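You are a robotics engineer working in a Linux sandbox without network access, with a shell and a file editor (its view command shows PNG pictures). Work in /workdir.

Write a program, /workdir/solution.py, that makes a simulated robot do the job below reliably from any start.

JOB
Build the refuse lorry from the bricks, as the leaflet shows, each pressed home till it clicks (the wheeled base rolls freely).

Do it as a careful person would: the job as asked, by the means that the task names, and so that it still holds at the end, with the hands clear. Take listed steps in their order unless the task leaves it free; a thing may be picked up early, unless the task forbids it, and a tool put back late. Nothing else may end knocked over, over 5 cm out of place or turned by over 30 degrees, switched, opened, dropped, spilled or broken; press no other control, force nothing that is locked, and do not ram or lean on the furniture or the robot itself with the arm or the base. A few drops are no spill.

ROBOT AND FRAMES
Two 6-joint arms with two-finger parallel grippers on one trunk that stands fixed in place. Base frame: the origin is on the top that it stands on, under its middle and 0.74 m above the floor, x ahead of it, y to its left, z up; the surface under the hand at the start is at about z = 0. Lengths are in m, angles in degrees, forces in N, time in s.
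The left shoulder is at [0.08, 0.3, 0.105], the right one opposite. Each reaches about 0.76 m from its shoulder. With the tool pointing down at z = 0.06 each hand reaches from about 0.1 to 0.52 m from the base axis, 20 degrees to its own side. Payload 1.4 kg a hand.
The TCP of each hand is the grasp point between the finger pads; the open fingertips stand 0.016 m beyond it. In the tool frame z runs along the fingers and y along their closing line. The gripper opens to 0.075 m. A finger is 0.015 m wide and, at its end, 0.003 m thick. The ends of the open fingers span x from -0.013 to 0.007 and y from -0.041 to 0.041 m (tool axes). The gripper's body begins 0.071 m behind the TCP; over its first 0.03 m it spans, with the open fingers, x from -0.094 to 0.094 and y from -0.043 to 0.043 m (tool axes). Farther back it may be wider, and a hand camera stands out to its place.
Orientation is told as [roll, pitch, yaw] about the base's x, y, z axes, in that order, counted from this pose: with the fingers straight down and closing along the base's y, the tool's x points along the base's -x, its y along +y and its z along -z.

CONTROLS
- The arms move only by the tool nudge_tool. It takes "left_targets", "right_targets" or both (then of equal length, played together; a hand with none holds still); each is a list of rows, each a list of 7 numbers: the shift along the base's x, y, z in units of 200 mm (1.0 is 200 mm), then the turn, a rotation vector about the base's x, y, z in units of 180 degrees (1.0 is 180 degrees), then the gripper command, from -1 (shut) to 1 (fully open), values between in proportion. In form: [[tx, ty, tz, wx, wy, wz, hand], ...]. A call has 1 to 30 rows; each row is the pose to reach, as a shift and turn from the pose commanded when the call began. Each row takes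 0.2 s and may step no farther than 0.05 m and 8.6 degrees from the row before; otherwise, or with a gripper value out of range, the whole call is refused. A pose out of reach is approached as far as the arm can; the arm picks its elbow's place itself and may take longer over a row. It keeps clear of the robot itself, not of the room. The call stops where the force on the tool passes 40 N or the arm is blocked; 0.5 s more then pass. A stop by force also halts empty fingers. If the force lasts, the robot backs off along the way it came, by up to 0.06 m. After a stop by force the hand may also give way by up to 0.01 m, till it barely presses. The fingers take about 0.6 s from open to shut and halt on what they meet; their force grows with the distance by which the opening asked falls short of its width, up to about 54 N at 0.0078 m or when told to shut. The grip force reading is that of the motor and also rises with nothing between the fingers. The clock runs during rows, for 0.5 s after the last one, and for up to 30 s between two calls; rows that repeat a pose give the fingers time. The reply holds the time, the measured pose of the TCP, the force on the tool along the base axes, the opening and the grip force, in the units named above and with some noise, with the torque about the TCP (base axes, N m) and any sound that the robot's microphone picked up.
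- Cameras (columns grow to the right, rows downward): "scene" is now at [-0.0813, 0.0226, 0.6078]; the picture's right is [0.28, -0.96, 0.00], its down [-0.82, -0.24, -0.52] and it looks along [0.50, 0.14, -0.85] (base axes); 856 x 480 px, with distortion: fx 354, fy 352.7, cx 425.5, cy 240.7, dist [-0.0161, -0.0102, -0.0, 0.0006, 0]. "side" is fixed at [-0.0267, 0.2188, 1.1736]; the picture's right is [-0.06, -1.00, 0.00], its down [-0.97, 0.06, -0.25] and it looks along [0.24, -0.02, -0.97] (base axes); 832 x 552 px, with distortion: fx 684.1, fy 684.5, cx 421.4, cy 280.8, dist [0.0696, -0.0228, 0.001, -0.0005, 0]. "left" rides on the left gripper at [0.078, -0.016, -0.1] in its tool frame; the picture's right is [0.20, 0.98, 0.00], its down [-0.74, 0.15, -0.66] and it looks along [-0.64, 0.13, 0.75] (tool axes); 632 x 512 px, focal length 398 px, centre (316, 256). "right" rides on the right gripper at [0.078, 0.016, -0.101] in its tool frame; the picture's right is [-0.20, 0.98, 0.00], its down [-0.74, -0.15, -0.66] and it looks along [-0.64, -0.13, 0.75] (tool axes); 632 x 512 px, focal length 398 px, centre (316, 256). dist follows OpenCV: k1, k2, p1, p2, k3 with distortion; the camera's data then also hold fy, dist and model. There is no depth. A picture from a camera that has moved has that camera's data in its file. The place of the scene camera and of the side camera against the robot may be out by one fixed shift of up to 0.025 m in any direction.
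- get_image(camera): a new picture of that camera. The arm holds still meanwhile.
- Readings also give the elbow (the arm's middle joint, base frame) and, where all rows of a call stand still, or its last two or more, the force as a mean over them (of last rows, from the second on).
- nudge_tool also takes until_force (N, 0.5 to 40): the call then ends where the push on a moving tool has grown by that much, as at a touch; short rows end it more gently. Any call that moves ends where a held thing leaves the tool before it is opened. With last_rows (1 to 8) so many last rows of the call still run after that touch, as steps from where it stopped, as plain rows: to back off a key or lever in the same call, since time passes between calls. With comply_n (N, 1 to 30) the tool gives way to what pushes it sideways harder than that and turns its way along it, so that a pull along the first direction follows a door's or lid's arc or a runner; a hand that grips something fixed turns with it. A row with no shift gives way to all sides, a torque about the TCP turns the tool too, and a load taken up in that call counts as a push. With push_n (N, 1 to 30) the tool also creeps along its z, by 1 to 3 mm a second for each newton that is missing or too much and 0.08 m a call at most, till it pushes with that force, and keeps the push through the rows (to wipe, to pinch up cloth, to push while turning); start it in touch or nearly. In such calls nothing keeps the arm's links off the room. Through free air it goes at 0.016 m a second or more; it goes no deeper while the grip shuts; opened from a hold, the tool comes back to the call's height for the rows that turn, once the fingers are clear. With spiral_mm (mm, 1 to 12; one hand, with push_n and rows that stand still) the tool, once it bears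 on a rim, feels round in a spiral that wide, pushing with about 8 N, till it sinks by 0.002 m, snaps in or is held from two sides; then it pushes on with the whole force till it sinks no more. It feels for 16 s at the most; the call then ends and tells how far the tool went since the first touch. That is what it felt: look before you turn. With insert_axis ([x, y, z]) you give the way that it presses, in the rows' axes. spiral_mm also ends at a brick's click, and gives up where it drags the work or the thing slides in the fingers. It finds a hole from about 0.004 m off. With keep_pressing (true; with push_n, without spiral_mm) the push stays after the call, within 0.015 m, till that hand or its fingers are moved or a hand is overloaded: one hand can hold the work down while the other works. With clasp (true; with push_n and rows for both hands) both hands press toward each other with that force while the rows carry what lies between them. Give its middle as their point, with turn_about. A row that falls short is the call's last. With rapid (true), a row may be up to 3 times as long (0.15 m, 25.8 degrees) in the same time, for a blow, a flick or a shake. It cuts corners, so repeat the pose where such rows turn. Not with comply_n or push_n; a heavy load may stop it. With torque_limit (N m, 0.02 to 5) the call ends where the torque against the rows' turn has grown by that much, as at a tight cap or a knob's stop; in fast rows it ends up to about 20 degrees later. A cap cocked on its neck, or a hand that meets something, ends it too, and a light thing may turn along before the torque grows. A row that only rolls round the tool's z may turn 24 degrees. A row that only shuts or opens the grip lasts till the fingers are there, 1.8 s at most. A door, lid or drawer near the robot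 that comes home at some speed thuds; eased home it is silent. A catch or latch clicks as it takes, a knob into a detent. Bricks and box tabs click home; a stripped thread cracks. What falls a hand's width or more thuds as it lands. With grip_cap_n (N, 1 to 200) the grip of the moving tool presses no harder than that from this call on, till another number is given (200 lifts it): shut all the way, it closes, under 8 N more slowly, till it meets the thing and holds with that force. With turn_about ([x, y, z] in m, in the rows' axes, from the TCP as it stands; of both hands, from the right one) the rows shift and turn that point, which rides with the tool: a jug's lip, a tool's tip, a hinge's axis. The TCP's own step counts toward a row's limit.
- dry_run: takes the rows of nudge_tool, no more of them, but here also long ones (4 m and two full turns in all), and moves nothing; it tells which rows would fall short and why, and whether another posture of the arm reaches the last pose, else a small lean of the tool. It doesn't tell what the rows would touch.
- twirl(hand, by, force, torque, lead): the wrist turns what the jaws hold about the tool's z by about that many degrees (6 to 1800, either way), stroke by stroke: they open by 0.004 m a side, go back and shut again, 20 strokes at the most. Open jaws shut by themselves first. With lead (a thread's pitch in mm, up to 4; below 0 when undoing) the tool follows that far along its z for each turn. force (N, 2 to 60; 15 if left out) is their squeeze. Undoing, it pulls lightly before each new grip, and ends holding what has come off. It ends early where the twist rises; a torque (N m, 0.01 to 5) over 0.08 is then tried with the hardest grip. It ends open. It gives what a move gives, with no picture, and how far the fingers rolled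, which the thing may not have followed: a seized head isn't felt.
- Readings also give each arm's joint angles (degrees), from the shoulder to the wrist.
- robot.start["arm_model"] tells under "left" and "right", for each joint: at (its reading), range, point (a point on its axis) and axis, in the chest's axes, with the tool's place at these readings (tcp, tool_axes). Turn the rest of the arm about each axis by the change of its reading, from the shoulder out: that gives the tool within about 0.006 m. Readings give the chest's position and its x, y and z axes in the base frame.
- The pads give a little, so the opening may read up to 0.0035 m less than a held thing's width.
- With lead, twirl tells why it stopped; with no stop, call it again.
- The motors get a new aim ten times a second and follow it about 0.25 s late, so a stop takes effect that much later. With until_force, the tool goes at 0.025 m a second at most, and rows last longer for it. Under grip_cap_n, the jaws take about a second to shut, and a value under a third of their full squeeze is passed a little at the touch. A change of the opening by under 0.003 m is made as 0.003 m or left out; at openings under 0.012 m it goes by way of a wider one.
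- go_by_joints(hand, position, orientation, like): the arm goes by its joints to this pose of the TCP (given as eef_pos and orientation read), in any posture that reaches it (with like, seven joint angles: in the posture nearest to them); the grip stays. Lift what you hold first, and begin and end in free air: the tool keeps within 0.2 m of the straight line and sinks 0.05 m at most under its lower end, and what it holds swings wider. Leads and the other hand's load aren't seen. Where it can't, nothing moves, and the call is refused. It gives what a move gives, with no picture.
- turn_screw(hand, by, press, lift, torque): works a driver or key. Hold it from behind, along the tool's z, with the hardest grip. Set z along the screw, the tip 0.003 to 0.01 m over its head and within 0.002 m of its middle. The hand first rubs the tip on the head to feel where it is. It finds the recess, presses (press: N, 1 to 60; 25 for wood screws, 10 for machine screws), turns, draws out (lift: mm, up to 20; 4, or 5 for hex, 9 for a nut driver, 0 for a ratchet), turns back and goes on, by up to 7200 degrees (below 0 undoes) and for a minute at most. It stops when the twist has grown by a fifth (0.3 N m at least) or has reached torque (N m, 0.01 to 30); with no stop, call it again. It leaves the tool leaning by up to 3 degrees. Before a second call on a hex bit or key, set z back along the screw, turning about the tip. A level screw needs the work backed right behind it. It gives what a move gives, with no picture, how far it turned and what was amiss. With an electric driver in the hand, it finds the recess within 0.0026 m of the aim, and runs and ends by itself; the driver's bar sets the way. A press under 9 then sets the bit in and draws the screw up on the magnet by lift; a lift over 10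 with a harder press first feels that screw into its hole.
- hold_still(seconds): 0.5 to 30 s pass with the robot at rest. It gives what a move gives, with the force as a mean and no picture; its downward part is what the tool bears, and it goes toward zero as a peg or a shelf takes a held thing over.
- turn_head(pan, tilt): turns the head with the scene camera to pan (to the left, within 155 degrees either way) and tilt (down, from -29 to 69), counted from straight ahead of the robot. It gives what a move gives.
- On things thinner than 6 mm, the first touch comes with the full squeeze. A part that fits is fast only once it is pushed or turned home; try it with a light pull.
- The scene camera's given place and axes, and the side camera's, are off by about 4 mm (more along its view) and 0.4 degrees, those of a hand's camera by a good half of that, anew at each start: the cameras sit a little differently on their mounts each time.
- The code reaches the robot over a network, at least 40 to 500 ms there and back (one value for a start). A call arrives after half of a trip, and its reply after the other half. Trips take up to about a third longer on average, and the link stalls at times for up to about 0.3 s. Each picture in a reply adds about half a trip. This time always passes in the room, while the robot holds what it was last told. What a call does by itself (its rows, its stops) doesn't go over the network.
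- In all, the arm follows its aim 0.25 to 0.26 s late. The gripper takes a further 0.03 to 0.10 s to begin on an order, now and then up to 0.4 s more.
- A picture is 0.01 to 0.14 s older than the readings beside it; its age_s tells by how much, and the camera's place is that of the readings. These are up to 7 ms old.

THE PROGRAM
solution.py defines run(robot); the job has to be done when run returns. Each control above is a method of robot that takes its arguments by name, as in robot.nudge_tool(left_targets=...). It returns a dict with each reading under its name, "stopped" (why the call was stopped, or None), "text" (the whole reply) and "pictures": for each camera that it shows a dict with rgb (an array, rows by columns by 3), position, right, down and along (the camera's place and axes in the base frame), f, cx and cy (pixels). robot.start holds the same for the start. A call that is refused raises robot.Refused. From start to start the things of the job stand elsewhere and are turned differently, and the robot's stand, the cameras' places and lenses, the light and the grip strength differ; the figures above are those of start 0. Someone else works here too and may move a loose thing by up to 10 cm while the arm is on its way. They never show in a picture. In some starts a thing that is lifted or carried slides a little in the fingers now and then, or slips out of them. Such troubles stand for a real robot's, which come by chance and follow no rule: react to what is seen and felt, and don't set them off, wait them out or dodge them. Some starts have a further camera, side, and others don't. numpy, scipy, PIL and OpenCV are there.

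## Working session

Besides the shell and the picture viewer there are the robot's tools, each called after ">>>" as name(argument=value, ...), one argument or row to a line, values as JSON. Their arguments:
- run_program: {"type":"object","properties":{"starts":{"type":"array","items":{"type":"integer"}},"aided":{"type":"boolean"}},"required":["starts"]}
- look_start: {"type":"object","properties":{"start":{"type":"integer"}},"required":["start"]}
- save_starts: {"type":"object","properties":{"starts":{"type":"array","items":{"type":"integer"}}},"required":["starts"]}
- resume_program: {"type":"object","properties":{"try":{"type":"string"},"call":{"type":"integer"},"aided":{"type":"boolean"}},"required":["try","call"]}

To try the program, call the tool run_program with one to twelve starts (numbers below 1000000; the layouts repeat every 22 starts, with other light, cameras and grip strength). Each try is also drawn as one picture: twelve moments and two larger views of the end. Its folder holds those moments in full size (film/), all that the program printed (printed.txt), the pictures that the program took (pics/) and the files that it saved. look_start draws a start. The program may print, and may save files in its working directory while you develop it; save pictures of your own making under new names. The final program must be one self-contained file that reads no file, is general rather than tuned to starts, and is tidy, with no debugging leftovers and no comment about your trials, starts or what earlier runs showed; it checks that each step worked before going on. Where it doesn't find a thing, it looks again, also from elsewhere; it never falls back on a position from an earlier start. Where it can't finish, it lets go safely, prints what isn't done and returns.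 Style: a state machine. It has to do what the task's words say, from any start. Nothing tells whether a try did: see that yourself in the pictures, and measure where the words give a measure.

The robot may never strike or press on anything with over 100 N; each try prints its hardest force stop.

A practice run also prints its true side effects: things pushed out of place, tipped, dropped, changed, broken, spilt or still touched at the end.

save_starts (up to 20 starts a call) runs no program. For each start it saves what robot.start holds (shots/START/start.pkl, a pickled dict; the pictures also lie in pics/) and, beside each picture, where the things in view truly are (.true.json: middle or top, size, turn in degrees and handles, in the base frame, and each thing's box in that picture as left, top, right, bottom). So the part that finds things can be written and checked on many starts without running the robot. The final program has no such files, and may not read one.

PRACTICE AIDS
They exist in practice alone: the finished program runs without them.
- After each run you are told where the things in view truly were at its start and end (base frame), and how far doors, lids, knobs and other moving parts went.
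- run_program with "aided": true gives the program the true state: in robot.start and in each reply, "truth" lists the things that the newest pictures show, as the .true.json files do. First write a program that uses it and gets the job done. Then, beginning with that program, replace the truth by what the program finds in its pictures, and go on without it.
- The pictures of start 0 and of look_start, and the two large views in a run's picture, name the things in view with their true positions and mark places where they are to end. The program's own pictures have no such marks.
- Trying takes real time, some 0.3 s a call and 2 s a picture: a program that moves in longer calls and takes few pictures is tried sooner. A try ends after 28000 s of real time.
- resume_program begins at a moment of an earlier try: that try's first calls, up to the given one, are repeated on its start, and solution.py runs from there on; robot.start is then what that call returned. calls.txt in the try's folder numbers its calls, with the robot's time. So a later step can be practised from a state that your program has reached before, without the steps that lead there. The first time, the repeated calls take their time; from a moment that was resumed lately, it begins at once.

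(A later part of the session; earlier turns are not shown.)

```bash
cd /workdir; sed -n '/^def run/,$p' runs/014_start9/solution.py; cat runs/014_start9/printed.txt | cut -c1-220 | head -50
```

```text
def run(robot):
    arm=Arm(robot,'left');tr=robot.start['truth']
    W=flat(*tr[0]['centre'][:2],tr[0]['yaw']*DEG);W=calibrate(arm,W)
    gs=sorted([t for t in tr if t['name']=='green two-by-four brick'],key=lambda t:abs(np.linalg.norm((t['centre']-arm.foot)[:2])-0.3))
    if (inv(W)@np.r_[arm.foot,1])[1]>0: W=W@flat(0,0,np.pi)
    lorry=BASE.shape
    for k,dirn in ((0,np.array([1,0])),(1,np.array([0,1]))):
        H=pick(arm,GREEN,gs[k],8*MM)
        S=slot_pose(LEAFLET[k]);S=min([S,S@flat(0,0,np.pi)],key=lambda s:abs(inverse(W@s@inv(H),arm.foot)[5]))
        goto(arm,W@shift(z=0.06)@S@inv(H));arm.follow(arm.line(arm.tool(),W@shift(z=0.03)@S@inv(H),0.01));W,H,rel,sc=measure(arm,GREEN,lorry,W,H)
        for off in (1.3,0.5,0.3,0,0):
            O=shift(*(dirn*(off if off<1 else 0.6)*MM),4*MM)
            arm.follow(arm.line(arm.tool(),W@shift(z=0.004+0.02*k*(off==1.3))@O@S@inv(H),0.006));byj(arm,arm.q)
            if k and off==1.3:
                W,H,rel,d=fine(arm,GREEN,lorry,W,H,shift(y=1.5*MM,z=0.02)@O@S,0.6);arm.follow(arm.line(arm.tool(),shift(z=-0.02)@arm.tool(),0.006));byj(arm,arm.q)
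            W,H,rel,d=fine(arm,GREEN,lorry,W,H,O@S);print(off,'hover',err(rel,S),d/DEG)
            q=arm.q.copy();q[1]+=d[1]+1.1*DEG;W0=W
            arm.send([arm.q,(arm.q+q)/2,q,q])
            for F in (0,8,20,26,30,34,38,42,42):
                if F: r=arm.send([arm.leaning(q,-UP*F,(W@S)[:3,3])]*3)
                W,H,rel,sc=measure(arm,GREEN,lorry,W,H);print('  F',F,err(rel,S),arm.force,'base',show(inv(W0)@W)[[0,1,5]],sounds(arm.reply))
                if F==8 and rel[2,3]-S[2,3]>3.6*MM: break
            arm.send([q,arm.q])
            if rel[2,3]-S[2,3]<3*MM: break
            arm.follow(arm.line(arm.tool(),shift(z=0.012)@arm.tool(),0.006))
        arm.open_to(0.075);arm.follow(arm.line(arm.tool(),shift(z=0.07)@arm.tool(),0.01));lorry=lorry.joined(GREEN.shape,S)
cal [-0.04 -0.43  1.17  2.46  0.4  -0.65 -0.49 -0.09 -0.22 -0.21] [-3.15  0.62 -1.51] [np.float64(0.88), np.float64(0.86), np.float64(0.85), np.float64(0.86), np.float64(0.86), np.float64(0.88), np.float64(0.83)]
brick [-14.18  -7.22   0.64   0.82   1.44  -0.29] 0.85
at [ 2.12  2.02  0.48 -0.13  0.41 -0.09]
gap 0.0627 56.0
in hand [-0.35 -0.89  2.63  0.61  1.58  0.31] 0.77
  fine [0.92 1.5  0.21] [ 0.67 -0.15  0.24] [ 0.29 -0.07  0.27] [-0.21 -0.09 -0.1 ]
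1.3 hover [0.6  0.41 6.12 0.02 0.19 0.13] [ 0.    0.54  0.   -0.05 -0.03 -0.13]
  F 0 [ 0.55 -0.06  4.33 -0.42  0.25  0.13] [-1.3  0.5  2.7] base [-0.27 -0.25  0.1 ] []
  F 8 [-0.19  0.03  3.33 -0.59  0.39  0.09] [-2.1  0.4  8.7] base [0.24 0.1  0.12] []
  F 20 [-0.19  0.02  3.12 -0.8   0.35  0.02] [-0.3 -0.5 19.7] base [0.01 0.36 0.2 ] []
  F 26 [-0.19  0.04  2.92 -0.83  0.35  0.01] [-0.1 -0.4 24.1] base [0.12 0.42 0.15] []
  F 30 [-0.17  0.19  0.37 -0.79 -0.01  0.07] [-1.5  0.1 25.2] base [0.85 0.49 0.14] []
  F 34 [-0.13  0.17  0.37 -0.78 -0.08  0.07] [-1.8  0.  28.1] base [ 1.05 -0.23  0.13] []
  F 38 [-0.13  0.2   0.33 -0.75 -0.05  0.09] [-2.7 -0.3 30.2] base [ 0.92 -1.01  0.13] []
  F 42 [-0.13  0.14  0.38 -0.86 -0.03  0.1 ] [-1.7  0.7 36. ] base [ 0.75 -2.24  0.1 ] []
  F 42 [-0.15  0.16  0.33 -0.82  0.03  0.12] [-3.6  0.7 33.9] base [ 0.74 -2.14  0.1 ] []
brick [  0.36 -13.27  -1.55   0.17   1.32  -0.25] 0.87
at [ 2.64 -0.57 -0.08  0.16  0.3   0.11]
gap 0.0627 55.8
in hand [-0.25 -1.15 -0.25 -0.    1.1   0.23] 0.77
  fine [-0.3   0.13 -0.12]
  fine [ 1.35  0.29 -0.04] [ 0.22 -0.01 -0.1 ]
1.3 hover [ 0.07  2.12  9.48 -0.73  0.05  0.13] [ 0.    1.23  0.    0.05 -0.   -0.12]
  F 0 [ 0.06  1.06  4.42 -1.81  0.12  0.19] [-1.8  0.5  1.6] base [ 0.03 -0.42  0.  ] []
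  F 8 [ 0.    1.08  4.39 -1.8   0.31  0.27] [-2.8 -0.2  8.7] base [-0.24  0.47  0.02] []
  fine [-0.51 -1.45 -0.11] [-0.48 -1.38 -0.09] [-0.46 -1.35 -0.06] [-0.48 -1.39 -0.1 ] [-0.48 -1.45 -0.14] [-0.58 -1.29 -0.04] [-0.46 -1.21 -0.09] [-0.5  -1.22 -0.11]
0.5 hover [-1.16  0.08  4.65 -0.84 -0.63  0.13] [ 0.    0.13  0.   -0.11 -0.39 -0.14]
  F 0 [-1.03  0.13  4.69 -0.9  -0.75  0.14] [-1.   0.6  1.4] base [ 0.37  0.08 -0.  ] []
  F 8 [-1.04  0.17  4.45 -0.84 -0.11  0.13] [-2.4 -0.9  9.2] base [-1.63  0.51 -0.01] []
  fine [-0.4   0.72  0.03] [-0.42 -0.09  0.02] [-0.31 -0.15 -0.02] [-0.29 -0.1  -0.  ] [-0.22 -0.15 -0.05]
0.3 hover [-0.11  0.66  6.46 -0.62  0.17  0.07] [ 0.    0.54  0.   -0.05 -0.05 -0.06]
  F 0 [-0.04 -0.38  3.95 -1.37 -0.04  0.16] [-1.2  0.   1.6] base [-0.04 -0.03 -0.22] []
  F 8 [-0.11 -0.34  3.61 -1.39  0.15  0.27] [ 0.2 -0.2  7.8] base [-0.02  0.62 -0.23] []
  fine [ 0.21 -0.35 -0.13] [ 0.27 -0.17 -0.14] [ 0.3  -0.17 -0.13] [ 0.21 -0.16 -0.13]
0 hover [-0.05  0.62  5.59 -0.4   0.02  0.18] [ 0.    0.37  0.    0.05 -0.05 -0.17]
  F 0 [-0.11 -0.29  3.69 -0.81  0.12  0.32] [-1.7  0.9  0.7] base [-0.04 -0.02 -0.09] []
  F 8 [-0.11 -0.25  3.52 -0.83  0.08  0.26] [-2.7  0.6  7.3] base [ 0.11  0.55 -0.05] []
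  F 20 [-0.16 -0.3   3.11 -1.14  0.16  0.32] [-1.5 -0.1 18.4] base [ 0.04  0.86 -0.08] []
  F 26 [-0.08 -0.32  2.85 -1.17  0.07  0.22] [-0.5  0.5 23.9] base [-0.04  0.96 -0.05] []
  F 30 [-0.17 -0.19  0.5  -1.32  0.42  0.32] [-0.5 -0.6 25.9] base [-0.54  0.99 -0.03] []
  F 34 [-0.1  -0.21  0.53 -1.29  0.23  0.18] [-1.   0.1 28.1] base [-0.42 -0.72 -0.02] []
  F 38 [-0.1  -0.26  0.57 -1.36  0.28  0.24] [-0.9 -0.3 32. ] base [-0.4  -1.84 -0.06] []
  F 42 [-0.14 -0.17  0.49 -1.25  0.35  0.26] [-3.8  0.8 34.1] base [-0.37 -1.7   0.01] []
  F 42 [-0.12 -0.23  0.5  -1.34  0.3   0.23] [-2.4  0.6 33.7] base [-0.37 -1.69  0.01] []
```

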